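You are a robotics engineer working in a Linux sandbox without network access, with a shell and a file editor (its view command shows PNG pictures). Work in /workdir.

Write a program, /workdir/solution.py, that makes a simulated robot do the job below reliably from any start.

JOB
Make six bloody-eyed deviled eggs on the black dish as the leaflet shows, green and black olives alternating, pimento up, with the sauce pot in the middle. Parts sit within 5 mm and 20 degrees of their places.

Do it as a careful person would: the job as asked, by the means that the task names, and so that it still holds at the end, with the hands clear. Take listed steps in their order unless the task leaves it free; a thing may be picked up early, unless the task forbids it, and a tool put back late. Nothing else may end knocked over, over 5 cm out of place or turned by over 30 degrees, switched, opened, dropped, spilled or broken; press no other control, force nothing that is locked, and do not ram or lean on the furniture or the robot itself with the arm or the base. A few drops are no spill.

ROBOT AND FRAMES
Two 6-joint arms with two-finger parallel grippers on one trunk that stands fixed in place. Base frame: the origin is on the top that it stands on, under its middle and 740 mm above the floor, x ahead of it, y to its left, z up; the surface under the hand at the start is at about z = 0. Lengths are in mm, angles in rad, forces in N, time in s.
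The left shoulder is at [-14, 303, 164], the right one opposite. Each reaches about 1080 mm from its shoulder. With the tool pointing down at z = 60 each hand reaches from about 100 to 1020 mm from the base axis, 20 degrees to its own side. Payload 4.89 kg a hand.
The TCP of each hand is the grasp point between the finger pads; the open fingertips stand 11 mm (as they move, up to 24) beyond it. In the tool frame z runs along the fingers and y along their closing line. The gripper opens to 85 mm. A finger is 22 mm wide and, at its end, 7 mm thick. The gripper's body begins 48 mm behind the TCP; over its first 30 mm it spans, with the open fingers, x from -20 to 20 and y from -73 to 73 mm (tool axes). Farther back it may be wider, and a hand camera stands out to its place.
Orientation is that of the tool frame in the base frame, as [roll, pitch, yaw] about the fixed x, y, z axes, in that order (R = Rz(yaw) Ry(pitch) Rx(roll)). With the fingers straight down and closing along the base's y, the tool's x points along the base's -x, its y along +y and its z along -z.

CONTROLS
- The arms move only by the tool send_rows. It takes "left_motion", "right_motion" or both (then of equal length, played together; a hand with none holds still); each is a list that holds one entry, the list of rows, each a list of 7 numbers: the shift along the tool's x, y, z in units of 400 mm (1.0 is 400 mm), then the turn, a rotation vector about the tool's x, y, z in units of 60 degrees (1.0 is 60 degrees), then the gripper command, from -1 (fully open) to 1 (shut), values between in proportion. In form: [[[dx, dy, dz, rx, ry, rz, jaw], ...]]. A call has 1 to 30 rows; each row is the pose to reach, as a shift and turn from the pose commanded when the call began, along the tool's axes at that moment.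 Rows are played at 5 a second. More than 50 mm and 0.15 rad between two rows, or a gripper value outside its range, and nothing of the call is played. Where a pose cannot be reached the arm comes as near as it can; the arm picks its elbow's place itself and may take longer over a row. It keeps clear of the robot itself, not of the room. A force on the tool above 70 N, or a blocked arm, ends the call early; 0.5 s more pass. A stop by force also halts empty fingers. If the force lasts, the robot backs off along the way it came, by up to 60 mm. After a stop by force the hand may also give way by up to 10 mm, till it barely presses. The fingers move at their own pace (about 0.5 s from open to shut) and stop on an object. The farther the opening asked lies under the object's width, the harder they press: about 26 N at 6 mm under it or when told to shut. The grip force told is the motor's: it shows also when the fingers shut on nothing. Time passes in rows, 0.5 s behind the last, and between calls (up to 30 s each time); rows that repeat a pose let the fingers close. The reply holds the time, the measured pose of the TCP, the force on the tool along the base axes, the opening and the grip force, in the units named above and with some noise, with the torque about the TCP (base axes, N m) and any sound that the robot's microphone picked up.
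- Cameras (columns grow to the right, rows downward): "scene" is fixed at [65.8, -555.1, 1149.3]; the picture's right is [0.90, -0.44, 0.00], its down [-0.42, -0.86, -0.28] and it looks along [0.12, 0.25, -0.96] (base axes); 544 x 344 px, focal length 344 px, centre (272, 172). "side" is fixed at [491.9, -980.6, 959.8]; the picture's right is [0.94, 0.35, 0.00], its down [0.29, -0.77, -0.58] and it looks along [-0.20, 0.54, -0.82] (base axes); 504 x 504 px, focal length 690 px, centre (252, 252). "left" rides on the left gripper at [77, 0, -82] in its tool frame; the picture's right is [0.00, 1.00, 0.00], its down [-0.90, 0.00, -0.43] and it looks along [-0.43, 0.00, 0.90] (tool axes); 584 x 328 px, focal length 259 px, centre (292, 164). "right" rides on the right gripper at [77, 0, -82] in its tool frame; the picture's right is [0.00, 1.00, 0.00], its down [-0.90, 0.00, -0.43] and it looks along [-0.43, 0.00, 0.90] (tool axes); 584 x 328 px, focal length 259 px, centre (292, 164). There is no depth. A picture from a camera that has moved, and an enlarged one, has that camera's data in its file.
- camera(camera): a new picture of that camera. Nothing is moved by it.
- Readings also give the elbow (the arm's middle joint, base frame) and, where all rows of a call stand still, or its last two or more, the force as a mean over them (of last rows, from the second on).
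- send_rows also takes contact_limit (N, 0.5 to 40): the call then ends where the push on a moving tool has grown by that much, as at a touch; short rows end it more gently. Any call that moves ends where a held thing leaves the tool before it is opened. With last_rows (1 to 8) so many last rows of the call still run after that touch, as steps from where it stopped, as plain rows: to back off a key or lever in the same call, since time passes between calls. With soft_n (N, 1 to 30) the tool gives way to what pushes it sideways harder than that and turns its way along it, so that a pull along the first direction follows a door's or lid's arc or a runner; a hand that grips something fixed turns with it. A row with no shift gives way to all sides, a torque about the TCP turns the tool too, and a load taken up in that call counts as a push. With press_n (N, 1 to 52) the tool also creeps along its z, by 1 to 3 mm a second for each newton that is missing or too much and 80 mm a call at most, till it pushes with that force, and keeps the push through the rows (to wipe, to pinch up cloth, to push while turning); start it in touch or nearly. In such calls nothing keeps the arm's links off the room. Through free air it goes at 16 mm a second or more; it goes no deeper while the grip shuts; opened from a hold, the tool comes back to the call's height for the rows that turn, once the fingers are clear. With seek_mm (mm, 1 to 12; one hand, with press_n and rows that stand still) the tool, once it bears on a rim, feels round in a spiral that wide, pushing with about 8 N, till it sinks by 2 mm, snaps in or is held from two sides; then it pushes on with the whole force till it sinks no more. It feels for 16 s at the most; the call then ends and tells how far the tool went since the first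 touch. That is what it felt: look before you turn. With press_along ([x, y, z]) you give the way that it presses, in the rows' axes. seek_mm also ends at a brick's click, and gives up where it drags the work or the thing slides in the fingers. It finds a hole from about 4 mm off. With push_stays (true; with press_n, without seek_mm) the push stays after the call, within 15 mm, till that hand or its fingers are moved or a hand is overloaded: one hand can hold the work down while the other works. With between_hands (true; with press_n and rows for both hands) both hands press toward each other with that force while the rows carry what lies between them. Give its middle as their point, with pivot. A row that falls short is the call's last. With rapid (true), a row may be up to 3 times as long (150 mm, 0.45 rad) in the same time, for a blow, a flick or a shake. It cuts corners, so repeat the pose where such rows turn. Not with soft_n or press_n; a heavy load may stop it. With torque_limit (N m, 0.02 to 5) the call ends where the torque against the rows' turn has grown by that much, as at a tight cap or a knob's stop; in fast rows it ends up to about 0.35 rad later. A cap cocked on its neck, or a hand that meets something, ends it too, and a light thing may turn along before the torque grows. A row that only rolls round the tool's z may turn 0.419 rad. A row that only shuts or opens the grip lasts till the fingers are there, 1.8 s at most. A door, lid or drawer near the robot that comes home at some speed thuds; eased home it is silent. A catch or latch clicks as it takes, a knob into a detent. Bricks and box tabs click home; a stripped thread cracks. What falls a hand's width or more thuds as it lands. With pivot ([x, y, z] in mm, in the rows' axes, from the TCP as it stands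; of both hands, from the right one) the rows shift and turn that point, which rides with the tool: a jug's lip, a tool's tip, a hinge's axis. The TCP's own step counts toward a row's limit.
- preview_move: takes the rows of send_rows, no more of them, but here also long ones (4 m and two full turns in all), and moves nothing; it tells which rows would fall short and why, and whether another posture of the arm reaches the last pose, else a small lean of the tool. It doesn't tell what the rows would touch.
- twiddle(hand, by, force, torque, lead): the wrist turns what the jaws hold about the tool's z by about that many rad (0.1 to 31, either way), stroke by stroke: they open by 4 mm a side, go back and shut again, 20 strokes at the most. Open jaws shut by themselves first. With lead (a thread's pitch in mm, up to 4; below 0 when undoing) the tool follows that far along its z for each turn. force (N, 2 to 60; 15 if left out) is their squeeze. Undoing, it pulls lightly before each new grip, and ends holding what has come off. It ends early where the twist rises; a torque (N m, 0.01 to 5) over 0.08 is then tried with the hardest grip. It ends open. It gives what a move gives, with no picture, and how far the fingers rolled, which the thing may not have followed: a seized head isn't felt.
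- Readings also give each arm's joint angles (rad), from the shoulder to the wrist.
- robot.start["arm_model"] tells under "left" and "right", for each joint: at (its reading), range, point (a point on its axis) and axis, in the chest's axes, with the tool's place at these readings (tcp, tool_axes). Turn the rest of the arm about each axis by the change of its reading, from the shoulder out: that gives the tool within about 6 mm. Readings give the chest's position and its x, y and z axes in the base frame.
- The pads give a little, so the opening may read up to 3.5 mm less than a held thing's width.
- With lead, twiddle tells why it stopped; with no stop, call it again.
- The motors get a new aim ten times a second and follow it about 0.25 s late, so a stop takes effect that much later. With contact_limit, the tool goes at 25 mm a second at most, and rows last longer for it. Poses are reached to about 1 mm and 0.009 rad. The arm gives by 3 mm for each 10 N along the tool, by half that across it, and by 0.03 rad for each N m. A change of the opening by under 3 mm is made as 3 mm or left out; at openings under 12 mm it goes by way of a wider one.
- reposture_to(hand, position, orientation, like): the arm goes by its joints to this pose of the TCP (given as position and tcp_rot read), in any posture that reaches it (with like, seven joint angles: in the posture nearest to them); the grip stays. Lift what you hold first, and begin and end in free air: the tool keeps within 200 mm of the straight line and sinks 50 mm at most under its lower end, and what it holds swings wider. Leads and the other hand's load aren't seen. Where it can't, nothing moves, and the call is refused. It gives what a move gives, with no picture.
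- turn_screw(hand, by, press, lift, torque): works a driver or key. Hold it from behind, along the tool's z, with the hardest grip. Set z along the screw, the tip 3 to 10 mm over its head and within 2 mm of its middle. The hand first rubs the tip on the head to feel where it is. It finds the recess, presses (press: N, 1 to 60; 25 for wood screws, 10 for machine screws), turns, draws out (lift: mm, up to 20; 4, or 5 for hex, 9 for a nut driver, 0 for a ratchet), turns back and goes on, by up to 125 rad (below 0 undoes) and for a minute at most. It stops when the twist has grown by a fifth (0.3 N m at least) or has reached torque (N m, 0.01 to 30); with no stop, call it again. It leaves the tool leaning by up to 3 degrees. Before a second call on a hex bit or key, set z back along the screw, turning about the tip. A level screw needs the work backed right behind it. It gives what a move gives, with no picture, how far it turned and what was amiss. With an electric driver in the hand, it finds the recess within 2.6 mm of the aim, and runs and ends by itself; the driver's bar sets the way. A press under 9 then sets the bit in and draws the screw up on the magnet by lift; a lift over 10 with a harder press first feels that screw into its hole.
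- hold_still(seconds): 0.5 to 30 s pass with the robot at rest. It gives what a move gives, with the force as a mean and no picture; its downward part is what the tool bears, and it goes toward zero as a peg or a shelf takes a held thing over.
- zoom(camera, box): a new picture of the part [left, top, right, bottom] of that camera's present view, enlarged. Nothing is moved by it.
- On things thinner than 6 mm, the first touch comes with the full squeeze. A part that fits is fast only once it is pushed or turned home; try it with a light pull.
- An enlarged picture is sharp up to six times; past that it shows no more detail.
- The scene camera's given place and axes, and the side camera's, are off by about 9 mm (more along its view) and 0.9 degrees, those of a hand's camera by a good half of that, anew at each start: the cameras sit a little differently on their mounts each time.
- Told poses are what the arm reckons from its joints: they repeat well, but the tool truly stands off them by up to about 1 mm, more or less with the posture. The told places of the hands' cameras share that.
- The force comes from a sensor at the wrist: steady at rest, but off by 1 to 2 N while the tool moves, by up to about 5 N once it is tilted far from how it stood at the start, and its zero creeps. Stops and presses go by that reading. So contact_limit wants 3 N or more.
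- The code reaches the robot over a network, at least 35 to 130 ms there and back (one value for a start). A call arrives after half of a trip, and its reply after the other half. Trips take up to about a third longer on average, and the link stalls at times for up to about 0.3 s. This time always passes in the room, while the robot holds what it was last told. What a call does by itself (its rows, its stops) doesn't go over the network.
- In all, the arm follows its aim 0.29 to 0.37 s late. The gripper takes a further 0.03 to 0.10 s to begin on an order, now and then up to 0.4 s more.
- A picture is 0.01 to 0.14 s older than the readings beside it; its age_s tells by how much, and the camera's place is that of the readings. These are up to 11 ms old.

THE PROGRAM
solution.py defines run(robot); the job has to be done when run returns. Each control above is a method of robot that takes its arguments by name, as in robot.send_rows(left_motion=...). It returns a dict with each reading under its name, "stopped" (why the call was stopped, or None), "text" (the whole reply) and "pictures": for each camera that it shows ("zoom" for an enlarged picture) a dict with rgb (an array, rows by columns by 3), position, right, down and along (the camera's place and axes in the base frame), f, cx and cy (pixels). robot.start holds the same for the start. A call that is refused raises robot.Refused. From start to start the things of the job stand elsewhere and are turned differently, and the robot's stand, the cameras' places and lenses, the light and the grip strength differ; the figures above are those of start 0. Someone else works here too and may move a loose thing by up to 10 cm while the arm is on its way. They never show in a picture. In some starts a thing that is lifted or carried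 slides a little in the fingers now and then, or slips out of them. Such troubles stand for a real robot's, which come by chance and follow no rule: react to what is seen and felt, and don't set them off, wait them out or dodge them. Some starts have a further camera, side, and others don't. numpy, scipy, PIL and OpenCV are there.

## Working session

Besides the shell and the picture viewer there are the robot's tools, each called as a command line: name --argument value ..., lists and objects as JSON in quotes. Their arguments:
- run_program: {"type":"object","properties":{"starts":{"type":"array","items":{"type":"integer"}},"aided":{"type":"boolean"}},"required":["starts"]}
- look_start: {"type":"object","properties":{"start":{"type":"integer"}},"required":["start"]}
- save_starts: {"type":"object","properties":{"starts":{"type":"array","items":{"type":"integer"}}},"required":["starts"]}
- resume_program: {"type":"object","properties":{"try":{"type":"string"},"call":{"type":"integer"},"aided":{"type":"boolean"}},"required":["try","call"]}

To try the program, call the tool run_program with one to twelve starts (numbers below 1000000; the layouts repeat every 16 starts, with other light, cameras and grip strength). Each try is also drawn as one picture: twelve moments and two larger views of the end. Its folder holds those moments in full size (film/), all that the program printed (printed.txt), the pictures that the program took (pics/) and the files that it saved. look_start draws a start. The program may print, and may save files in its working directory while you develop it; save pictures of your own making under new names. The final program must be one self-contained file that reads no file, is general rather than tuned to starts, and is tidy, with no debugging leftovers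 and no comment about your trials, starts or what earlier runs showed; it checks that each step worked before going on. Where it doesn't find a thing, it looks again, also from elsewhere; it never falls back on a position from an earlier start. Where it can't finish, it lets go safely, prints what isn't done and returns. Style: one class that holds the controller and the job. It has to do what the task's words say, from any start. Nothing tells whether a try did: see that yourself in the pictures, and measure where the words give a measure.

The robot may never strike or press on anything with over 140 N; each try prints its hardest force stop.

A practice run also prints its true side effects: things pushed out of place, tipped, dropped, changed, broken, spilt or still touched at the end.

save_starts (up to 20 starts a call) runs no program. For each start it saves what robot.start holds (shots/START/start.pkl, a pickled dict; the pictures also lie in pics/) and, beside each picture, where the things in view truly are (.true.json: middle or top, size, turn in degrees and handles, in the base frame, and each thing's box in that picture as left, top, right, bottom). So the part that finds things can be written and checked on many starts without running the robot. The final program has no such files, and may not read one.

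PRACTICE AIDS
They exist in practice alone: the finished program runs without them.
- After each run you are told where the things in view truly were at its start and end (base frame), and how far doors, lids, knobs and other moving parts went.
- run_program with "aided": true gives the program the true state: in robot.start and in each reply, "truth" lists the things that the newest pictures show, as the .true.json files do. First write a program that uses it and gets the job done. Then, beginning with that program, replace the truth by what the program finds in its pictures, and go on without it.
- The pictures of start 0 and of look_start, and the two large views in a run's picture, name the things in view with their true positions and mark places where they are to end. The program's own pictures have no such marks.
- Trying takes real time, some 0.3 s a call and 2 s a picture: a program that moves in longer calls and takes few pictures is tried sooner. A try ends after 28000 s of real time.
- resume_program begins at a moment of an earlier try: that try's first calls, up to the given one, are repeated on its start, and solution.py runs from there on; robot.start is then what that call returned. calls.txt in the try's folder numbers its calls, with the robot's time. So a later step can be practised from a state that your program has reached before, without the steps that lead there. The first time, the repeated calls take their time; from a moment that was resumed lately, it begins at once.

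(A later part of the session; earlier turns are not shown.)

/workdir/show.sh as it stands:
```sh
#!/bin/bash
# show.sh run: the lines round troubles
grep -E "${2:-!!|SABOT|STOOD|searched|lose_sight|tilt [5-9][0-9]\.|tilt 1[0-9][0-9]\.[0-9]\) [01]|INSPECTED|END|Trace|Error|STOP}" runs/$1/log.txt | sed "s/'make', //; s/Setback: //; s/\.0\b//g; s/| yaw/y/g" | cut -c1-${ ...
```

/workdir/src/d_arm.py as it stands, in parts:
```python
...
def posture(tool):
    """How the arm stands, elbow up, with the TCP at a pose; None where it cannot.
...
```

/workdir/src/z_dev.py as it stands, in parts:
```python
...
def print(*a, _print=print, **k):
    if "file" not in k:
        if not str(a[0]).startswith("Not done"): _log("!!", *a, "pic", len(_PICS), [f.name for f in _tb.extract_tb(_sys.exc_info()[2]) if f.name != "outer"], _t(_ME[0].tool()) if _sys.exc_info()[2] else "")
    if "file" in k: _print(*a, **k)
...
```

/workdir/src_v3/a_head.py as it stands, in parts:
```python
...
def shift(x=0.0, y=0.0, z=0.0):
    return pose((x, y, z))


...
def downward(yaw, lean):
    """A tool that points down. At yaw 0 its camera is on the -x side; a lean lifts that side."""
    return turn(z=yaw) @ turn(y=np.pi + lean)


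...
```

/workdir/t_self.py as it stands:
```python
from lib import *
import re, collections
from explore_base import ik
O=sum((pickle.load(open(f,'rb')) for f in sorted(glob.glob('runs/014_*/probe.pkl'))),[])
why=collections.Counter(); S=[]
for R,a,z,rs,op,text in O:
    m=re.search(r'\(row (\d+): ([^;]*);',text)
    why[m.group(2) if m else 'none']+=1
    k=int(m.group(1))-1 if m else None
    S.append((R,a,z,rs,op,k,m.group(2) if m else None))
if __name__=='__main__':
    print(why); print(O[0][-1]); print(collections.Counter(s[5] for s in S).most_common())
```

run_program --starts '[160,163,165,168,169,171,173,174]' --aided true

```text
start 160: the program ran to its end; ended at 790 s after 594 calls; force stops 0; side effects: none; picture: runs/028_start160/film.png
truly, at the start (base frame, mm): deviled egg dish middle [373.0, -308.0, 8.0], turned -91.0 degrees; dyed egg half middle [109.0, -264.0, 10.0], turned -135.0 degrees; yolk ball middle [215.0, -488.0, 15.0], turned -86.0 degrees; green olive middle [321.0, -487.0, 11.0], turned -86.0 degrees; dyed egg half middle [100.0, -88.0, 10.0], turned 77.0 degrees; yolk ball middle [219.0, -550.0, 15.0], turned -86.0 degrees; black olive middle [325.0, -543.0, 11.0], turned -86.0 degrees; dyed egg half middle [232.0, -134.0, 19.0], turned 114.0 degrees; yolk ball middle [223.0, -612.0, 15.0], turned -86.0 degrees; green olive middle [375.0, -596.0, 11.0], turned -86.0 degrees; dyed egg half middle [319.0, -127.0, 19.0], turned 124.0 degrees; yolk ball middle [273.0, -484.0, 15.0], turned -86.0 degrees; black olive middle [329.0, -599.0, 11.0], turned -86.0 degrees; dyed egg half middle [528.0, -71.0, 10.0], turned -88.0 degrees; yolk ball middle [277.0, -546.0, 15.0], turned -86.0 degrees; green olive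 middle [371.0, -540.0, 11.0], turned -86.0 degrees
truly, at the end (base frame, mm): deviled egg dish middle [373.0, -308.0, 8.0], turned -91.0 degrees; dyed egg half middle [432.0, -343.0, 18.0], turned 148.0 degrees; yolk ball middle [313.0, -341.0, 30.0], turned -50.0 degrees; green olive middle [313.0, -272.0, 44.0], turned -16.0 degrees; dyed egg half middle [375.0, -238.0, 18.0], turned -91.0 degrees; yolk ball middle [313.0, -272.0, 31.0], turned 16.0 degrees; black olive middle [313.0, -340.0, 44.0], turned -31.0 degrees; dyed egg half middle [313.0, -341.0, 18.0], turned 29.0 degrees; yolk ball middle [432.0, -343.0, 30.0], turned -104.0 degrees; green olive middle [433.0, -274.0, 44.0], turned -26.0 degrees; dyed egg half middle [371.0, -376.0, 18.0], turned 88.0 degrees; yolk ball middle [371.0, -376.0, 30.0], turned -38.0 degrees; black olive middle [432.0, -342.0, 44.0], turned -44.0 degrees; dyed egg half middle [313.0, -272.0, 18.0], turned 149.0 degrees; yolk ball middle [375.0, -238.0, 30.0], turned -27.0 degrees; green olive middle [371.0, -376.0, 44.0], turned -74.0 degrees
placed 19 setbacks 2

start 163: the program ran to its end; ended at 470 s after 334 calls; force stops 0; side effects: none; picture: runs/028_start163/film.png
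truly, at the start (base frame, mm): deviled egg dish middle [297.0, -159.0, 8.0], turned -90.0 degrees; dyed egg half middle [402.0, 114.0, 19.0], turned -27.0 degrees; yolk ball middle [188.0, -341.0, 15.0], turned -85.0 degrees; green olive middle [294.0, -337.0, 11.0], turned -85.0 degrees; dyed egg half middle [93.0, -205.0, 10.0], turned 154.0 degrees; yolk ball middle [194.0, -403.0, 15.0], turned -85.0 degrees; black olive middle [299.0, -393.0, 11.0], turned -85.0 degrees; dyed egg half middle [315.0, 141.0, 19.0], turned -106.0 degrees; yolk ball middle [200.0, -465.0, 15.0], turned -85.0 degrees; green olive middle [350.0, -444.0, 11.0], turned -85.0 degrees; dyed egg half middle [301.0, -10.0, 19.0], turned -4.0 degrees; yolk ball middle [246.0, -336.0, 15.0], turned -85.0 degrees; black olive middle [304.0, -449.0, 11.0], turned -85.0 degrees; dyed egg half middle [10.0, -105.0, 10.0], turned 170.0 degrees; yolk ball middle [251.0, -397.0, 15.0], turned -85.0 degrees; green olive middle [345.0, -389.0, 11.0], turned -85.0 degrees
truly, at the end (base frame, mm): deviled egg dish middle [297.0, -159.0, 8.0], turned -90.0 degrees; dyed egg half middle [238.0, -124.0, 18.0], turned -30.0 degrees; yolk ball middle [238.0, -124.0, 30.0], turned -51.0 degrees; green olive middle [294.0, -337.0, 11.0], turned -85.0 degrees; dyed egg half middle [357.0, -193.0, 18.0], turned 150.0 degrees; yolk ball middle [238.0, -193.0, 30.0], turned -29.0 degrees; black olive middle [299.0, -393.0, 11.0], turned -85.0 degrees; dyed egg half middle [238.0, -193.0, 18.0], turned -150.0 degrees; yolk ball middle [297.0, -227.0, 31.0], turned -50.0 degrees; green olive middle [350.0, -444.0, 11.0], turned -85.0 degrees; dyed egg half middle [297.0, -227.0, 18.0], turned 89.0 degrees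; yolk ball middle [246.0, -336.0, 15.0], turned -85.0 degrees; black olive middle [304.0, -449.0, 11.0], turned -85.0 degrees; dyed egg half middle [356.0, -125.0, 18.0], turned -149.0 degrees; yolk ball middle [252.0, -397.0, 15.0], turned -83.0 degrees; green olive middle [345.0, -389.0, 11.0], turned -85.0 degrees
placed 9 setbacks 24

start 165: the program ran to its end; ended at 771 s after 543 calls; force stops 0; side effects: none; picture: runs/028_start165/film.png
truly, at the start (base frame, mm): deviled egg dish middle [341.0, -159.0, 8.0], turned 180.0 degrees; dyed egg half middle [495.0, 149.0, 10.0], turned -152.0 degrees; yolk ball middle [185.0, -329.0, 15.0], turned -89.0 degrees; green olive middle [291.0, -333.0, 11.0], turned -89.0 degrees; dyed egg half middle [118.0, -27.0, 10.0], turned -64.0 degrees; yolk ball middle [186.0, -391.0, 15.0], turned -89.0 degrees; black olive middle [292.0, -389.0, 11.0], turned -89.0 degrees; dyed egg half middle [177.0, -204.0, 10.0], turned 7.0 degrees; yolk ball middle [187.0, -453.0, 15.0], turned -89.0 degrees; green olive middle [339.0, -445.0, 11.0], turned -89.0 degrees; dyed egg half middle [114.0, -121.0, 10.0], turned 26.0 degrees; yolk ball middle [243.0, -328.0, 15.0], turned -89.0 degrees; black olive middle [293.0, -445.0, 11.0], turned -89.0 degrees; dyed egg half middle [319.0, 145.0, 19.0], turned 33.0 degrees; yolk ball middle [244.0, -390.0, 15.0], turned -89.0 degrees; green olive middle [338.0, -389.0, 11.0], turned -89.0 degrees
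truly, at the end (base frame, mm): deviled egg dish middle [341.0, -159.0, 8.0], turned 180.0 degrees; dyed egg half middle [376.0, -218.0, 18.0], turned -62.0 degrees; yolk ball middle [376.0, -218.0, 30.0], turned -73.0 degrees; green olive middle [307.0, -217.0, 44.0], turned -56.0 degrees; dyed egg half middle [409.0, -159.0, 18.0], turned 0.0 degrees; yolk ball middle [307.0, -217.0, 30.0], turned -61.0 degrees; black olive middle [375.0, -218.0, 44.0], turned -65.0 degrees; dyed egg half middle [307.0, -100.0, 18.0], turned 119.0 degrees; yolk ball middle [272.0, -159.0, 30.0], turned -11.0 degrees; green olive middle [410.0, -159.0, 44.0], turned -27.0 degrees; dyed egg half middle [272.0, -159.0, 18.0], turned 1.0 degrees; yolk ball middle [376.0, -100.0, 31.0], turned -105.0 degrees; black olive middle [272.0, -158.0, 44.0], turned -41.0 degrees; dyed egg half middle [307.0, -217.0, 18.0], turned 60.0 degrees; yolk ball middle [307.0, -100.0, 30.0], turned -89.0 degrees; green olive middle [307.0, -100.0, 44.0], turned -33.0 degrees
placed 19 setbacks 0

start 168: the program ran to its end; ended at 875 s after 681 calls; force stops 0; side effects: none; picture: runs/028_start168/film.png
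truly, at the start (base frame, mm): deviled egg dish middle [198.0, -125.0, 8.0], turned -90.0 degrees; dyed egg half middle [179.0, 24.0, 10.0], turned 4.0 degrees; yolk ball middle [223.0, -297.0, 15.0], turned -89.0 degrees; green olive middle [329.0, -302.0, 11.0], turned -89.0 degrees; dyed egg half middle [358.0, -20.0, 10.0], turned 80.0 degrees; yolk ball middle [224.0, -359.0, 15.0], turned -89.0 degrees; black olive middle [330.0, -358.0, 11.0], turned -89.0 degrees; dyed egg half middle [85.0, 45.0, 10.0], turned -177.0 degrees; yolk ball middle [224.0, -421.0, 15.0], turned -89.0 degrees; green olive middle [376.0, -413.0, 11.0], turned -89.0 degrees; dyed egg half middle [271.0, 200.0, 19.0], turned -124.0 degrees; yolk ball middle [281.0, -296.0, 15.0], turned -89.0 degrees; black olive middle [330.0, -414.0, 11.0], turned -89.0 degrees; dyed egg half middle [372.0, 84.0, 19.0], turned -177.0 degrees; yolk ball middle [282.0, -358.0, 15.0], turned -89.0 degrees; green olive middle [376.0, -357.0, 11.0], turned -89.0 degrees
truly, at the end (base frame, mm): deviled egg dish middle [198.0, -125.0, 8.0], turned -90.0 degrees; dyed egg half middle [258.0, -159.0, 18.0], turned -30.0 degrees; yolk ball middle [258.0, -159.0, 30.0], turned -62.0 degrees; green olive middle [138.0, -158.0, 44.0], turned -47.0 degrees; dyed egg half middle [197.0, -193.0, 18.0], turned 89.0 degrees; yolk ball middle [138.0, -159.0, 30.0], turned -49.0 degrees; black olive middle [138.0, -88.0, 44.0], turned -22.0 degrees; dyed egg half middle [199.0, -56.0, 18.0], turned -91.0 degrees; yolk ball middle [197.0, -193.0, 31.0], turned -44.0 degrees; green olive middle [258.0, -160.0, 44.0], turned -33.0 degrees; dyed egg half middle [138.0, -89.0, 18.0], turned 146.0 degrees; yolk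 ball middle [258.0, -91.0, 31.0], turned 15.0 degrees; black olive middle [197.0, -194.0, 44.0], turned -26.0 degrees; dyed egg half middle [258.0, -91.0, 18.0], turned -151.0 degrees; yolk ball middle [199.0, -56.0, 31.0], turned -15.0 degrees; green olive middle [199.0, -54.0, 44.0], turned -27.0 degrees
placed 19 setbacks 5

start 169: the program ran to its end; ended at 771 s after 562 calls; force stops 0; side effects: none; picture: runs/028_start169/film.png
truly, at the start (base frame, mm): deviled egg dish middle [257.0, -309.0, 8.0], turned -5.0 degrees; dyed egg half middle [337.0, -18.0, 19.0], turned 3.0 degrees; yolk ball middle [282.0, -479.0, 15.0], turned -96.0 degrees; green olive middle [387.0, -495.0, 11.0], turned -96.0 degrees; dyed egg half middle [348.0, -118.0, 19.0], turned -35.0 degrees; yolk ball middle [276.0, -541.0, 15.0], turned -96.0 degrees; black olive middle [381.0, -551.0, 11.0], turned -96.0 degrees; dyed egg half middle [78.0, -79.0, 10.0], turned 93.0 degrees; yolk ball middle [270.0, -603.0, 15.0], turned -96.0 degrees; green olive middle [422.0, -611.0, 11.0], turned -96.0 degrees; dyed egg half middle [435.0, -18.0, 19.0], turned 121.0 degrees; yolk ball middle [340.0, -485.0, 15.0], turned -96.0 degrees; black olive middle [376.0, -607.0, 11.0], turned -96.0 degrees; dyed egg half middle [425.0, -306.0, 10.0], turned 102.0 degrees; yolk ball middle [334.0, -546.0, 15.0], turned -96.0 degrees; green olive middle [427.0, -556.0, 11.0], turned -96.0 degrees
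truly, at the end (base frame, mm): deviled egg dish middle [257.0, -309.0, 8.0], turned -5.0 degrees; dyed egg half middle [189.0, -303.0, 18.0], turned -4.0 degrees; yolk ball middle [218.0, -366.0, 31.0], turned -82.0 degrees; green olive middle [218.0, -365.0, 44.0], turned -67.0 degrees; dyed egg half middle [287.0, -371.0, 18.0], turned 116.0 degrees; yolk ball middle [189.0, -303.0, 31.0], turned -21.0 degrees; black olive middle [190.0, -303.0, 44.0], turned -6.0 degrees; dyed egg half middle [229.0, -249.0, 18.0], turned -66.0 degrees; yolk ball middle [287.0, -371.0, 30.0], turned -132.0 degrees; green olive middle [325.0, -315.0, 44.0], turned -105.0 degrees; dyed egg half middle [296.0, -252.0, 18.0], turned 55.0 degrees; yolk ball middle [229.0, -249.0, 30.0], turned -25.0 degrees; black olive middle [286.0, -372.0, 44.0], turned -51.0 degrees; dyed egg half middle [326.0, -315.0, 18.0], turned -4.0 degrees; yolk ball middle [326.0, -315.0, 30.0], turned -114.0 degrees; green olive middle [230.0, -249.0, 44.0], turned -29.0 degrees
placed 19 setbacks 1

start 171: the program ran to its end; ended at 726 s after 557 calls; force stops 0; side effects: none; picture: runs/028_start171/film.png
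truly, at the start (base frame, mm): deviled egg dish middle [321.0, -403.0, 8.0], turned 175.0 degrees; dyed egg half middle [268.0, -107.0, 19.0], turned -154.0 degrees; yolk ball middle [229.0, -576.0, 15.0], turned -95.0 degrees; green olive middle [334.0, -591.0, 11.0], turned -95.0 degrees; dyed egg half middle [370.0, -228.0, 19.0], turned 7.0 degrees; yolk ball middle [224.0, -638.0, 15.0], turned -95.0 degrees; black olive middle [330.0, -647.0, 11.0], turned -95.0 degrees; dyed egg half middle [161.0, -210.0, 10.0], turned 16.0 degrees; yolk ball middle [219.0, -700.0, 15.0], turned -95.0 degrees; green olive middle [371.0, -706.0, 11.0], turned -95.0 degrees; dyed egg half middle [352.0, -144.0, 19.0], turned 135.0 degrees; yolk ball middle [287.0, -581.0, 15.0], turned -95.0 degrees; black olive middle [325.0, -702.0, 11.0], turned -95.0 degrees; dyed egg half middle [449.0, -100.0, 19.0], turned -21.0 degrees; yolk ball middle [282.0, -643.0, 15.0], turned -95.0 degrees; green olive middle [376.0, -650.0, 11.0], turned -95.0 degrees
truly, at the end (base frame, mm): deviled egg dish middle [321.0, -403.0, 8.0], turned 175.0 degrees; dyed egg half middle [254.0, -397.0, 18.0], turned 175.0 degrees; yolk ball middle [254.0, -397.0, 30.0], turned -24.0 degrees; green olive middle [283.0, -459.0, 44.0], turned -66.0 degrees; dyed egg half middle [389.0, -409.0, 18.0], turned -5.0 degrees; yolk ball middle [283.0, -459.0, 30.0], turned -55.0 degrees; black olive middle [254.0, -397.0, 44.0], turned -44.0 degrees; dyed egg half middle [282.0, -459.0, 18.0], turned -125.0 degrees; yolk ball middle [360.0, -347.0, 30.0], turned -26.0 degrees; green olive middle [389.0, -408.0, 44.0], turned -65.0 degrees; dyed egg half middle [293.0, -342.0, 18.0], turned 116.0 degrees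; yolk ball middle [293.0, -341.0, 30.0], turned -40.0 degrees; black olive middle [360.0, -347.0, 44.0], turned -62.0 degrees; dyed egg half middle [350.0, -465.0, 18.0], turned -64.0 degrees; yolk ball middle [350.0, -465.0, 30.0], turned -66.0 degrees; green olive middle [293.0, -342.0, 44.0], turned -71.0 degrees
placed 19 setbacks 0

start 173: the program ran to its end; ended at 752 s after 533 calls; force stops 0; side effects: none; picture: runs/028_start173/film.png
truly, at the start (base frame, mm): deviled egg dish middle [324.0, -311.0, 8.0], turned -88.0 degrees; dyed egg half middle [129.0, -20.0, 10.0], turned 38.0 degrees; yolk ball middle [290.0, -494.0, 15.0], turned -85.0 degrees; green olive middle [396.0, -491.0, 11.0], turned -85.0 degrees; dyed egg half middle [474.0, -153.0, 19.0], turned -168.0 degrees; yolk ball middle [295.0, -556.0, 15.0], turned -85.0 degrees; black olive middle [401.0, -547.0, 11.0], turned -85.0 degrees; dyed egg half middle [70.0, -209.0, 10.0], turned 53.0 degrees; yolk ball middle [300.0, -618.0, 15.0], turned -85.0 degrees; green olive middle [451.0, -598.0, 11.0], turned -85.0 degrees; dyed egg half middle [268.0, -107.0, 19.0], turned 140.0 degrees; yolk ball middle [347.0, -489.0, 15.0], turned -85.0 degrees; black olive middle [406.0, -602.0, 11.0], turned -85.0 degrees; dyed egg half middle [493.0, 10.0, 10.0], turned -82.0 degrees; yolk ball middle [353.0, -551.0, 15.0], turned -85.0 degrees; green olive middle [446.0, -543.0, 11.0], turned -85.0 degrees
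truly, at the end (base frame, mm): deviled egg dish middle [324.0, -311.0, 8.0], turned -88.0 degrees; dyed egg half middle [322.0, -244.0, 18.0], turned 92.0 degrees; yolk ball middle [267.0, -347.0, 30.0], turned -67.0 degrees; green olive middle [266.0, -348.0, 44.0], turned 22.0 degrees; dyed egg half middle [383.0, -275.0, 18.0], turned -149.0 degrees; yolk ball middle [264.0, -279.0, 30.0], turned -23.0 degrees; black olive middle [264.0, -279.0, 44.0], turned 4.0 degrees; dyed egg half middle [326.0, -380.0, 18.0], turned -89.0 degrees; yolk ball middle [322.0, -244.0, 30.0], turned 82.0 degrees; green olive middle [384.0, -343.0, 44.0], turned -51.0 degrees; dyed egg half middle [267.0, -347.0, 18.0], turned 32.0 degrees; yolk ball middle [326.0, -380.0, 30.0], turned 26.0 degrees; black olive middle [383.0, -274.0, 44.0], turned -23.0 degrees; dyed egg half middle [264.0, -279.0, 18.0], turned 152.0 degrees; yolk ball middle [384.0, -343.0, 30.0], turned 23.0 degrees; green olive middle [322.0, -243.0, 44.0], turned -38.0 degrees
placed 19 setbacks 0

start 174: the program ran to its end; ended at 790 s after 572 calls; force stops 0; side effects: none; picture: runs/028_start174/film.png
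truly, at the start (base frame, mm): deviled egg dish middle [324.0, -323.0, 8.0], turned -91.0 degrees; dyed egg half middle [455.0, -32.0, 19.0], turned -45.0 degrees; yolk ball middle [220.0, -493.0, 15.0], turned -90.0 degrees; green olive middle [326.0, -500.0, 11.0], turned -90.0 degrees; dyed egg half middle [79.0, -206.0, 10.0], turned -155.0 degrees; yolk ball middle [219.0, -555.0, 15.0], turned -90.0 degrees; black olive middle [325.0, -556.0, 11.0], turned -90.0 degrees; dyed egg half middle [283.0, -22.0, 19.0], turned 127.0 degrees; yolk ball middle [219.0, -617.0, 15.0], turned -90.0 degrees; green olive middle [371.0, -612.0, 11.0], turned -90.0 degrees; dyed egg half middle [361.0, -142.0, 19.0], turned -67.0 degrees; yolk ball middle [278.0, -494.0, 15.0], turned -90.0 degrees; black olive middle [325.0, -612.0, 11.0], turned -90.0 degrees; dyed egg half middle [124.0, -14.0, 10.0], turned 165.0 degrees; yolk ball middle [277.0, -556.0, 15.0], turned -90.0 degrees; green olive middle [371.0, -556.0, 11.0], turned -90.0 degrees
truly, at the end (base frame, mm): deviled egg dish middle [324.0, -323.0, 8.0], turned -91.0 degrees; dyed egg half middle [323.0, -391.0, 18.0], turned 89.0 degrees; yolk ball middle [265.0, -356.0, 31.0], turned -78.0 degrees; green olive middle [267.0, -356.0, 44.0], turned -65.0 degrees; dyed egg half middle [326.0, -255.0, 18.0], turned 89.0 degrees; yolk ball middle [266.0, -289.0, 31.0], turned -19.0 degrees; black olive middle [266.0, -289.0, 44.0], turned -36.0 degrees; dyed egg half middle [266.0, -289.0, 18.0], turned -30.0 degrees; yolk ball middle [326.0, -255.0, 30.0], turned -2.0 degrees; green olive middle [383.0, -358.0, 44.0], turned -34.0 degrees; dyed egg half middle [265.0, -356.0, 18.0], turned -150.0 degrees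; yolk ball middle [323.0, -391.0, 30.0], turned -1.0 degrees; black olive middle [385.0, -289.0, 44.0], turned -24.0 degrees; dyed egg half middle [383.0, -359.0, 18.0], turned -31.0 degrees; yolk ball middle [383.0, -359.0, 30.0], turned -31.0 degrees; green olive middle [326.0, -254.0, 44.0], turned 3.0 degrees
placed 19 setbacks 2
```

```bash
cd /workdir; for r in 160 163 168 169 174; do echo == $r; ./show.sh 028_start$r '!!|lose_sight|examine.*tilt ([1-9][0-9]|1[0-9][0-9])\.[0-9]\) [01]|INSPECTED|Trace|Error|STOP|text|seat False|searched' 200 | uniq -c | head -24; done; tail -60 runs/028_start163/log.txt | head -18 | cut -c1-200
```

```text
== 160
      1 [315.5]   lose_sight (414 -111.8 27 y 139 tilt 0) 0.03   TRUE ? pic 81
      1 [315.5] !! the egg half is not where it was pic 81 ['fill', 'examine', 'lose_sight'] (476.3 -68.6 94.2 y -31 tilt 11)
      1 [323.8] searched (406.1 -98.6 27.2 y 153 tilt 180) missing [0, 0, 0, 0] last [('egg half', '', '(334 -52.3 28.3 y 135 tilt 0)')] pic 85
      1 [371.4] !! the yolk slipped out pic 98 ['fill', 'pick', 'move', 'follow', 'play', 'lose_hold'] (217.5 -488.6 85 y -15 tilt 26)
      1 [378.6] searched (217.5 -488.6 85 y -15 tilt 26) missing [0, 0, 0, 0] last [('yolk', '', '(214.7 -487.4 26.2 y -0 tilt 0)')] pic 102
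      1 [473.6]   lower short 1.4 STOP (370.1 -376.4 57.6 y 14 tilt 5) 27.9 3.5
      1 [685]   lower short 2 STOP (312.7 -340.9 69.5 y 14 tilt 0) 17.2 4
      1 [777.5]   lower short 1.2 STOP (371.8 -309 50 y 59 tilt 18) 45.1 17.9
      1 [786.5] INSPECTED ['0.76', '0.76', '0.79', '0.80', '0.74', '0.79', '0.75'] pic 210
== 163
      1 [444.1]   text: right hand out of reach, approached as far as the arm can: row 2 (row 2: the arm would meet the robot's body; short by 10 mm and 0 rad)
      1 [444.1] !! the hand did not arrive (None) pic 115 ['fill', 'pick', 'move', 'follow', 'fail_at'] (252.3 -397.8 51.5 y 118 tilt 18)
      1 [445]   text: right hand out of reach, approached as far as the arm can: row 1 (row 1: the arm would meet the robot's body; short by 17 mm and 0 rad)
      1 [445] !! the hand did not arrive (None) pic 115 ['recover', 'put_down', 'travel', 'follow', 'fail_at'] (252.3 -397.8 51.4 y 118 tilt 18)
      1 [446]   text: right hand out of reach, approached as far as the arm can: row 1 (row 1: the arm would meet the robot's body; short by 17 mm and 0 rad)
      1 [446] !! the hand did not arrive (None) pic 115 ['recover', 'put_down', 'travel', 'follow', 'fail_at'] (252.3 -397.8 51.4 y 118 tilt 18)
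      1 [446.9]   text: right hand out of reach, approached as far as the arm can: row 1 (row 1: the arm would meet the robot's body; short by 17 mm and 0 rad)
      1 [446.9] !! the hand did not arrive (None) pic 115 ['recover', 'put_down', 'travel', 'follow', 'fail_at'] (252.3 -397.8 51.4 y 118 tilt 18)
      1 [447.8]   text: right hand out of reach, approached as far as the arm can: row 1 (row 1: the arm would meet the robot's body; short by 17 mm and 0 rad)
      1 [447.8] !! the hand did not arrive (None) pic 115 ['recover', 'put_down', 'travel', 'follow', 'fail_at'] (252.3 -397.8 51.4 y 118 tilt 18)
      1 [448.7]   text: right hand out of reach, approached as far as the arm can: row 1 (row 1: the arm would meet the robot's body; short by 17 mm and 0 rad)
      1 [448.7] !! the hand did not arrive (None) pic 115 ['recover', 'put_down', 'travel', 'follow', 'fail_at'] (252.3 -397.8 51.4 y 118 tilt 18)
      1 [449.6]   text: right hand out of reach, approached as far as the arm can: row 1 (row 1: the arm would meet the robot's body; short by 17 mm and 0 rad)
      1 [449.6] !! the hand did not arrive (None) pic 115 ['recover', 'put_down', 'travel', 'follow', 'fail_at'] (252.3 -397.8 51.4 y 118 tilt 18)
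      1 [450.6]   text: right hand out of reach, approached as far as the arm can: row 1 (row 1: the arm would meet the robot's body; short by 17 mm and 0 rad)
      1 [450.6] !! the hand did not arrive (None) pic 115 ['recover', 'put_down', 'travel', 'follow', 'fail_at'] (252.3 -397.8 51.4 y 118 tilt 18)
      1 [451.5]   text: right hand out of reach, approached as far as the arm can: row 1 (row 1: the arm would meet the robot's body; short by 17 mm and 0 rad)
      1 [451.5] !! the hand did not arrive (None) pic 115 ['recover', 'put_down', 'travel', 'follow', 'fail_at'] (252.3 -397.8 51.4 y 118 tilt 18)
      1 [452.4]   text: right hand out of reach, approached as far as the arm can: row 1 (row 1: the arm would meet the robot's body; short by 17 mm and 0 rad)
      1 [452.4] !! the hand did not arrive (None) pic 115 ['recover', 'put_down', 'travel', 'follow', 'fail_at'] (252.3 -397.8 51.4 y 118 tilt 18)
      1 [453.3]   text: right hand out of reach, approached as far as the arm can: row 1 (row 1: the arm would meet the robot's body; short by 17 mm and 0 rad)
      1 [453.3] !! the hand did not arrive (None) pic 115 ['recover', 'put_down', 'travel', 'follow', 'fail_at'] (252.3 -397.8 51.4 y 118 tilt 18)
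      1 [454.2]   text: right hand out of reach, approached as far as the arm can: row 1 (row 1: the arm would meet the robot's body; short by 17 mm and 0 rad)
      1 [454.2] !! the hand did not arrive (None) pic 115 ['recover', 'put_down', 'travel', 'follow', 'fail_at'] (252.3 -397.8 51.4 y 118 tilt 18)
== 168
      1 [221.8] !! the egg half slipped out pic 59 ['fill', 'pick', 'move', 'follow', 'play', 'lose_hold'] (178.3 23.2 74.4 y 95 tilt 0)
      1 [231] searched (178.3 23.2 74.4 y 95 tilt 0) missing [0, 0, 0, 0] last [('egg half', '', '(185.5 23.9 19.1 y 6 tilt 0)')] pic 63
      1 [456.1] !! the yolk slipped out pic 124 ['fill', 'pick', 'move', 'follow', 'play', 'lose_hold'] (282.9 -420.2 72.2 y -45 tilt 9)
      1 [465.3] searched (282.9 -420.2 72.2 y -45 tilt 9) missing [0, 0, 0, 0] last [('yolk', '', '(283.2 -421.4 25.5 y -0 tilt 0)')] pic 128
      1 [503.9]   lose_sight (290.6 -354.6 24.5 y -1 tilt 0) 0.20   TRUE ? pic 140
      1 [503.9] !! the yolk is not where it was pic 140 ['fill', 'examine', 'lose_sight'] (344 -317 92.8 y 90 tilt 12)
      1 [512.9] searched (282.3 -359.3 25.1 y -0 tilt 180) missing [0, 0, 0, 0] last [('yolk', '', '(298.2 -333.2 25.7 y 0 tilt 0)')] pic 144
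      1 [737.6] !! the olive does not sit right pic 212 ['fill', 'confirm', 'book'] (166.9 -33.1 113.3 y 77 tilt 26)
      1 [835.4] !! the olive does not sit right pic 244 ['inspect', 'verify', 'book'] (317.5 -27.3 106.7 y 93 tilt 26)
      1 [871.4] INSPECTED ['0.79', '0.82', '0.90', '0.89', '0.87', '0.86', '0.97'] pic 256
== 169
      1 [284.6]   lower short 1.2 STOP (228 -247 41.6 y -65 tilt 10) 41.2 5.4
      1 [317.2]   lower short 1.3 STOP (324.9 -315.1 40.5 y -4 tilt 1) 41.2 4.6
      1 [584] !! the olive does not sit right pic 154 ['fill', 'confirm', 'book'] (262.9 -196.8 113.8 y 45 tilt 26)
      1 [767.7] INSPECTED ['0.76', '0.82', '0.77', '0.85', '0.79', '0.80', '0.93'] pic 206
== 174
      1 [332.1] examine egg half  (495.4 -138.5 21.5 y 96 tilt 34.8) 0.84   TRUE ? pic 81
      1 [590.1] !! the fingers found no olive pic 146 ['fill', 'pick', 'squeeze'] (372.3 -555.7 34.8 y -34 tilt 0)
      1 [599.2]   lose_sight (390.3 -553.3 4.4 y -8 tilt 80.5) 0.37   TRUE ? pic 150
      1 [599.2] !! the olive is not where it was pic 150 ['fill', 'examine', 'lose_sight'] (432 -567.4 79.8 y -24 tilt 26)
      1 [607.8] searched (372.4 -556.1 18.6 y -0 tilt 180) missing [0, 0, 0, 0] last [('olive', 'green', '(326.4 -518.4 17.8 y -0 tilt 0)')] pic 154
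      1 [777.5]   lower short 0.6 STOP (326.5 -321.5 49.8 y 59 tilt 9) 44.5 16.8
      1 [786.4] INSPECTED ['0.74', '0.83', '0.86', '0.82', '0.80', '0.67', '0.88'] pic 206
[409.5]   squeeze 26.6 28.1 4.7 last fit 0.92
[415.9]   hold 1.02 [ 0.77 -0.51 -0.06  0.56  0.66  0.37]   TRUE err [ 1.7 -0.5  0.3] yaw -51.0 tilt 0 yolk  pic 108
[415.9]   seat (239.1 -124.2 41.9 | yaw 150 tilt 0.0) ['0.74', '0.78'] dish (297.6 -158.8 14.9 | yaw -30 tilt 0.0)
[421.1]   lower short 0.6  (240.8 -118.2 55.4 | yaw 75 tilt 32) 28.1 4.4
[423.9]   DONE 0.97 (-0.3 -0.5 0.9 | yaw -120 tilt 1.9)   TRUE err [ 1.1 -0.5  1.8] yaw -51.0 tilt 3 yolk  pic 110
[430.8] examine yolk  (251.8 -397.2 26.4 | yaw 0 tilt 0.0) 0.93   TRUE err [ 0.8 -0.2  0.4] yaw -85.0 tilt 0 yolk  pic 114
[430.8]   grip (252.3 -398.1 39.9 | yaw 120 tilt 18) w 29.0 cost 0.63 -18.0 0
[443.0]   squeeze 26.6 28.1 3.3 last fit 0.93
[444.1]   text: right hand out of reach, approached as far as the arm can: row 2 (row 2: the arm would meet the robot's body; short by 10.0 mm and 0.0 rad)
[444.1] !! Setback: the hand did not arrive (None) pic 115 ['make', 'fill', 'pick', 'move', 'follow', 'fail_at'] (252.3 -397.8 51.5 | yaw 118 tilt 18)
[445.0]   text: right hand out of reach, approached as far as the arm can: row 1 (row 1: the arm would meet the robot's body; short by 17.0 mm and 0.0 rad)
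[445.0] !! Setback: the hand did not arrive (None) pic 115 ['make', 'recover', 'put_down', 'travel', 'follow', 'fail_at'] (252.3 -397.8 51.4 | yaw 118 tilt 18)
[446.0]   text: right hand out of reach, approached as far as the arm can: row 1 (row 1: the arm would meet the robot's body; short by 17.0 mm and 0.0 rad)
[446.0] !! Setback: the hand did not arrive (None) pic 115 ['make', 'recover', 'put_down', 'travel', 'follow', 'fail_at'] (252.3 -397.8 51.4 | yaw 118 tilt 18)
[446.9]   text: right hand out of reach, approached as far as the arm can: row 1 (row 1: the arm would meet the robot's body; short by 17.0 mm and 0.0 rad)
[446.9] !! Setback: the hand did not arrive (None) pic 115 ['make', 'recover', 'put_down', 'travel', 'follow', 'fail_at'] (252.3 -397.8 51.4 | yaw 118 tilt 18)
[447.8]   text: right hand out of reach, approached as far as the arm can: row 1 (row 1: the arm would meet the robot's body; short by 17.0 mm and 0.0 rad)
[447.8] !! Setback: the hand did not arrive (None) pic 115 ['make', 'recover', 'put_down', 'travel', 'follow', 'fail_at'] (252.3 -397.8 51.4 | yaw 118 tilt 18)
```

```bash
cd /workdir && grep -l preview runs/*/solution.py | head; grep -h -B2 -A8 "preview_move" runs/01[0-2]_start0/solution.py runs/009_start0/solution.py | head -60; grep -h -i -m3 -A3 "row" runs/00[89]_start0/printed.txt runs/01[0-2]_start0/printed.txt | cut -c1-300 | head -20; ls -la runs/01[0-2]_start0 runs/009_start0; cat t_self6.py | head -40
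```

```text
runs/003_start11/solution.py
runs/005_start11/solution.py
runs/014_start0/solution.py
runs/014_start1/solution.py
runs/014_start2/solution.py
runs/017_start1/solution.py
runs/019_start9/solution.py
runs/009_start0:
total 23948
drwxr-xr-x  4 agent agent     4096 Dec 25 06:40 .
drwxr-xr-x 85 agent agent     4096 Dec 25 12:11 ..
-rw-r--r--  1 agent agent     4199 Jan  1  1970 calls.txt
-rw-r--r--  1 agent agent 23012209 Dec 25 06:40 data.pkl
drwxr-xr-x  2 agent agent     4096 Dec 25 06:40 film
-rw-r--r--  1 agent agent  1443123 Jan  1  1970 film.png
-rw-r--r--  1 agent agent    25853 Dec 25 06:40 log.txt
drwxr-xr-x  2 agent agent     4096 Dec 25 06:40 pics
-rw-r--r--  1 agent agent        0 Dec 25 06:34 printed.txt
-rw-r--r--  1 agent agent     5880 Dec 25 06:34 solution.py

runs/010_start0:
total 20272
drwxr-xr-x  4 agent agent     4096 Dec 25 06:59 .
drwxr-xr-x 85 agent agent     4096 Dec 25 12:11 ..
-rw-r--r--  1 agent agent     1282 Jan  1  1970 calls.txt
-rw-r--r--  1 agent agent 18966357 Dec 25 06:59 data.pkl
drwxr-xr-x  2 agent agent     4096 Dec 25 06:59 film
-rw-r--r--  1 agent agent  1699428 Jan  1  1970 film.png
-rw-r--r--  1 agent agent     3898 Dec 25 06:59 log.txt
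drwxr-xr-x  2 agent agent     4096 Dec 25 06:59 pics
-rw-r--r--  1 agent agent     1035 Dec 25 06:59 printed.txt
-rw-r--r--  1 agent agent    61002 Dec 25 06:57 solution.py

runs/011_start0:
total 26400
drwxr-xr-x  4 agent agent     4096 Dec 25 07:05 .
drwxr-xr-x 85 agent agent     4096 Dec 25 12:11 ..
-rw-r--r--  1 agent agent     1724 Jan  1  1970 calls.txt
-rw-r--r--  1 agent agent 25241951 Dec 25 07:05 data.pkl
drwxr-xr-x  2 agent agent     4096 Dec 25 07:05 film
-rw-r--r--  1 agent agent  1694234 Jan  1  1970 film.png
-rw-r--r--  1 agent agent     3179 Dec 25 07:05 log.txt
drwxr-xr-x  2 agent agent     4096 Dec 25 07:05 pics
-rw-r--r--  1 agent agent      780 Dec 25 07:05 printed.txt
-rw-r--r--  1 agent agent    62726 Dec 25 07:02 solution.py

runs/012_start0:
total 113804
drwxr-xr-x  4 agent agent      4096 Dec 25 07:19 .
drwxr-xr-x 85 agent agent      4096 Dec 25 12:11 ..
-rw-r--r--  1 agent agent     10971 Jan  1  1970 calls.txt
-rw-r--r--  1 agent agent 114669030 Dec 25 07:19 data.pkl
drwxr-xr-x  2 agent agent      4096 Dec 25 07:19 film
-rw-r--r--  1 agent agent   1732290 Jan  1  1970 film.png
-rw-r--r--  1 agent agent     14694 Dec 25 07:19 log.txt
drwxr-xr-x  2 agent agent     20480 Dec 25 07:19 pics
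-rw-r--r--  1 agent agent       309 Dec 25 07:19 printed.txt
-rw-r--r--  1 agent agent     62873 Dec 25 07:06 solution.py
from t_self import *
L=[]
for R,a,z,rs,op,k,why in S:
    P_=lambda q: shift(60+q*np.cos(a),-420+q*np.sin(a),z)@R
    if why and k>=4:
        ok=[q for q in range(rs[k]-30,rs[0],2) if posture(P_(q))]
        if ok: L.append((ok[0]-rs[k],z)); 
        if ok and ok[0]-rs[k]<-2: 
            from t_self5 import feats
            print(ok[0]-rs[k],why[:12],feats(P_(rs[k]+5),85))
L=np.array(L); print(len(L),np.percentile(L[:,0],[0,1,2,5,25,50,75,95,100]))
t=time.time(); T=shift(400,-400,50)@downward(0,0)
for _ in range(1000): posture(T)
print(time.time()-t)
for p,y,l in (((167,-295.5,178.8),104,11),((91.6,-556.6,81),-35,40),((90,-553.3,83.3),-47,34)):
    T=pose(p)@downward(np.radians(y),np.radians(l)); a=posture(T); print(a and (a.spare,a.roll))
```

```bash
cd /workdir && cat > t_v.py <<'E'
from lib import *
for yaw in (120,118,116):
  for z in (40,52,62,70,85):
    T=shift(252.3,-397.8,z)@downward(np.radians(yaw),np.radians(-18)); a=posture(T); print(yaw,z,a and (round(a.spare,1),round(a.swing,2),round(a.roll,2)),end=' | ')
  print()
E
python t_v.py; grep -h "out of reach" runs/02[2-8]_*/log.txt | cut -c1-170 | awk '{$1="";print}' | sort | uniq -c; grep -c "" runs/028_start163/calls.txt; sed -n 295,312p runs/028_start163/calls.txt | cut -c1-200
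```

```text
120 40 (np.float64(9.4), np.float64(-0.79), np.float64(-2.9)) | 120 52 (np.float64(5.7), np.float64(-0.79), np.float64(-2.9)) | 120 62 (np.float64(3.0), np.float64(-0.79), np.float64(-2.9)) | 120 70 (np.float64(1.7), np.float64(-0.79), np.float64(-2.9)) | 120 85 (np.float64(0.9), np.float64(-0.79), np.float64(-2.9)) | 
118 40 (np.float64(6.2), np.float64(-0.81), np.float64(-2.88)) | 118 52 (np.float64(2.5), np.float64(-0.81), np.float64(-2.88)) | 118 62 None | 118 70 None | 118 85 None | 
116 40 (np.float64(2.9), np.float64(-0.82), np.float64(-2.86)) | 116 52 None | 116 62 None | 116 70 None | 116 85 None | 
      1  text: right hand out of reach, approached as far as the arm can: row 1 (row 1: the arm would meet the robot's body; short by 12.0 mm and 0.0 rad)
     23  text: right hand out of reach, approached as far as the arm can: row 1 (row 1: the arm would meet the robot's body; short by 17.0 mm and 0.0 rad)
      1  text: right hand out of reach, approached as far as the arm can: row 1 (row 1: the arm would meet the robot's body; short by 25.0 mm and 0.0 rad)
      1  text: right hand out of reach, approached as far as the arm can: row 2 (row 2: the arm would meet the robot's body; short by 10.0 mm and 0.0 rad)
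      1  text: right hand out of reach, approached as far as the arm can: row 2 (row 2: the arm would meet the robot's body; short by 5.0 mm and 0.017 rad)
      1  text: right hand out of reach, approached as far as the arm can: row 3 (row 3: the arm would meet the robot's body; short by 4.0 mm and 0.0 rad)
334
295 428.0 s send_rows
296 428.1 s camera
297 429.4 s send_rows
298 429.5 s camera
299 430.8 s send_rows
300 430.9 s camera
301 436.6 s send_rows
302 438.1 s send_rows
303 438.2 s zoom
304 439.6 s send_rows
305 441.5 s send_rows
306 443.0 s send_rows
307 444.1 s send_rows
308 445.0 s send_rows
309 446.0 s send_rows
310 446.9 s send_rows
311 447.8 s send_rows
312 448.7 s send_rows
```

```bash
cd /workdir && w(){ awk -F'[][]' -v a=$2 -v b=$3 '$2+0>=a && $2+0<=b' runs/$1/log.txt | sed 's/stopped in row//; s/; the commanded pose is now the measured one//; s/(right hand)//; s/| yaw/y/g' | cut -c1-160; echo; }; w 028_start168 700 872;  w 028_start169 550 620
```

```text
[702.9]   DONE 0.84 (0.5 -0.7 0.1 y 150 tilt 1.1)   TRUE err [ 0.  -0.5 -0. ] yaw -26.0 tilt 2 black pic 200
[709.5] examine olive black (330.2 -358.5 18.1 y -0 tilt 0.0) 0.96   TRUE err [ 0.2 -0.5  0.1] yaw -89.0 tilt 0 black pic 204
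[709.5]   grip (330.2 -358.5 34.5 y -0 tilt 0) w 18.0 cost 0.00 0.0 0
[717.3]   squeeze 16.2 17.6 3.7 last fit 0.95
[723.5]   hold 1.05 [ 0.17 -0.55  0.9  -0.38 -0.74 -0.04]   TRUE err [-0.4  0.1 -0.5] yaw -20.0 tilt 1 black pic 206
[723.5]   seat (139.3 -88.5 50.9 y 149 tilt 0.0) ['0.76', '0.64'] dish (197.7 -125.3 14.9 y -31 tilt 0.0)
[728.6]   lower short 0.5  (139.1 -87.4 68.4 y 74 tilt 1) 17.6 4.6
[737.6] examine olive black (139.3 -86.0 50.5 y 74 tilt 0.0) 0.81   TRUE err [-0.7  1.  -0.5] yaw -21.0 tilt 11 black pic 212
[737.6] !! Setback: the olive does not sit right pic 212 ['make', 'fill', 'confirm', 'book'] (166.9 -33.1 113.3 y 77 tilt 26)
[746.5] examine olive black (139.3 -86.0 50.9 y 74 tilt 0.0) 0.81   TRUE err [-0.7  1.  -0.1] yaw -21.0 tilt 11 black pic 216
[746.5]   grip (139.3 -86.0 67.3 y 74 tilt 0) w 18.0 cost 0.00 0.0 0
[755.7]   squeeze 16.2 17.9 4.6 last fit 0.80
[758.7]   hold 0.95 [-0.05 -0.26 -0.03  2.51  7.05 -0.14]   TRUE err [-0.5  0.1 -1.4] yaw -21.0 tilt 9 black pic 218
[758.7]   seat (137.8 -88.5 51.0 y 150 tilt 0.0) ['0.67', '0.69'] dish (197.6 -125.5 15.0 y -30 tilt 0.0)
[764.1]   lower short 0.3  (137.8 -90.7 67.7 y 74 tilt 7) 17.9 4.4
[767.0]   DONE 0.90 (2.2 -1.7 0.5 y -75 tilt 4.0)   TRUE err [-0.2 -0.9  0.6] yaw -22.0 tilt 6 black pic 220
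[773.8] examine olive black (375.6 -301.9 18.1 y -0 tilt 0.0) 0.98   TRUE ? pic 224
[773.8]   grip (375.6 -301.9 34.4 y 15 tilt 0) w 18.0 cost 0.00 0.0 0
[781.7]   squeeze 16.2 17.6 3.9 last fit 0.96
[786.3]   hold 0.84 [ 0.1  -0.77  0.45  0.29 -0.48  0.11]   TRUE ? pic 226
[786.3]   seat (258.6 -89.9 51.0 y 30 tilt 0.0) ['0.73', '0.69'] dish (198.3 -125.5 15.0 y -30 tilt 0.0)
[792.0]   lower short 0.4  (258.3 -89.0 68.8 y 60 tilt 1) 17.6 4.0
[794.8]   DONE 0.92 (3.0 1.6 0.7 y 15 tilt 4.2)   TRUE ? pic 228
[800.9] examine sauce pot  (386.7 -133.9 36.1 y 0 tilt 0.0) 0.97  pic 232
[800.9]   grip (386.7 -133.9 39.3 y 90 tilt 0) w 46.0 cost 0.00 0.0 0
[809.1]   squeeze 40.0 45.6 22.2 last fit 0.94
[813.9]   hold 1.04 [ 0.26 -0.29  0.3   0.43 -0.58 -0.02]  pic 234
[813.9]   seat (198.0 -125.7 44.0 y -30 tilt 0.0) ['1.04', '0.75'] dish (198.0 -125.7 15.0 y -30 tilt 0.0)
[819.5]   lower short 0.3  (197.6 -126.0 47.4 y 90 tilt 1) 45.6 21.7
[822.3]   DONE 0.99 (0.3 -0.5 0.2 y 30 tilt 0.4)  pic 236
[835.4] examine olive black (259.1 -88.1 51.0 y 45 tilt 0.0) 0.89   TRUE ? pic 244
[835.4] !! Setback: the olive does not sit right pic 244 ['make', 'inspect', 'verify', 'book'] (317.5 -27.3 106.7 y 93 tilt 26)
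[841.8] examine olive black (259.2 -88.0 51.2 y 45 tilt 0.0) 0.87   TRUE ? pic 248
[841.8]   grip (259.2 -88.0 67.6 y 60 tilt 0) w 18.0 cost 0.00 0.0 0
[850.5]   stopped:  3 : the held thing left the tool (259.9 -87.6 67.5 y 64 tilt 0)
[850.5]     jaw 16.2 17.6 2.0
[853.6]   squeeze 15.6 17.1 6.0 last fit 0.82
[856.6]   hold 0.78 [ 0.15 -0.73  0.69 -0.02  3.33 -0.06]   TRUE ? pic 250
[856.6]   seat (258.4 -90.6 51.1 y 30 tilt 0.0) ['0.71', '0.77'] dish (198.2 -125.5 15.1 y -30 tilt 0.0)
[862.3]   lower short 0.4  (257.7 -89.9 69.0 y 60 tilt 3) 17.1 5.7
[865.1]   DONE 0.93 (1.7 0.3 0.6 y 15 tilt 2.9)   TRUE ? pic 252
[871.4] INSPECTED ['0.79', '0.82', '0.90', '0.89', '0.87', '0.86', '0.97'] pic 256

[554.9] examine olive green (428.0 -556.0 18.6 y -0 tilt 0.0) 0.96   TRUE err [ 1.  -0.   0.6] yaw -96.0 tilt 0 green pic 146
[554.9]   grip (428.0 -556.0 35.0 y -15 tilt 0) w 18.0 cost 0.00 0.0 0
[563.5]   squeeze 16.2 17.6 3.5 last fit 0.93
[569.6]   hold 0.93 [ 0.09 -0.86  0.1  -0.7  -0.65  0.1 ]   TRUE err [ 1.2  0.3 -0.2] yaw -47.0 tilt 0 green pic 148
[569.6]   seat (230.7 -249.0 51.6 y 115 tilt 0.0) ['0.80', '0.94'] dish (257.4 -309.5 15.6 y -5 tilt 0.0)
[574.8]   lower short 0.5  (230.5 -248.1 68.8 y 40 tilt 1) 17.6 4.3
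[584.0] examine olive green (232.9 -248.9 50.6 y 54 tilt 0.0) 0.81   TRUE err [ 0.9  0.1 -0.4] yaw -47.0 tilt 7 green pic 154
[584.0] !! Setback: the olive does not sit right pic 154 ['make', 'fill', 'confirm', 'book'] (262.9 -196.8 113.8 y 45 tilt 26)
[591.4] examine olive green (232.9 -248.8 50.6 y 54 tilt 0.0) 0.80   TRUE err [ 0.9  0.2 -0.4] yaw -47.0 tilt 7 green pic 158
[591.4]   grip (232.9 -248.8 67.0 y 24 tilt 0) w 18.0 cost 0.00 0.0 0
[599.6]   squeeze 16.2 17.6 3.7 last fit 0.78
[603.0]   hold 0.85 [ 0.01 -0.95  0.05 -1.41  5.35  0.  ]   TRUE err [ 0.9 -0.3 -0.4] yaw -29.0 tilt 7 green pic 160
[603.0]   seat (230.5 -249.5 51.6 y 115 tilt 0.0) ['0.77', '0.94'] dish (257.3 -309.6 15.6 y -5 tilt 0.0)
[608.5]   lower short 0.9  (229.5 -248.9 68.0 y 40 tilt 5) 17.6 3.6
[611.4]   DONE 0.78 (-2.2 -1.9 -0.2 y -45 tilt 0.6)   TRUE err [ 0.9 -0.3  0.4] yaw -29.0 tilt 4 green pic 162
[619.2] examine olive green (422.7 -611.7 18.7 y -0 tilt 0.0) 0.94   TRUE err [ 0.7 -0.7  0.7] yaw -96.0 tilt 0 green pic 166
[619.2]   grip (422.7 -611.7 35.1 y 15 tilt 0) w 18.0 cost 0.00 0.0 0
```

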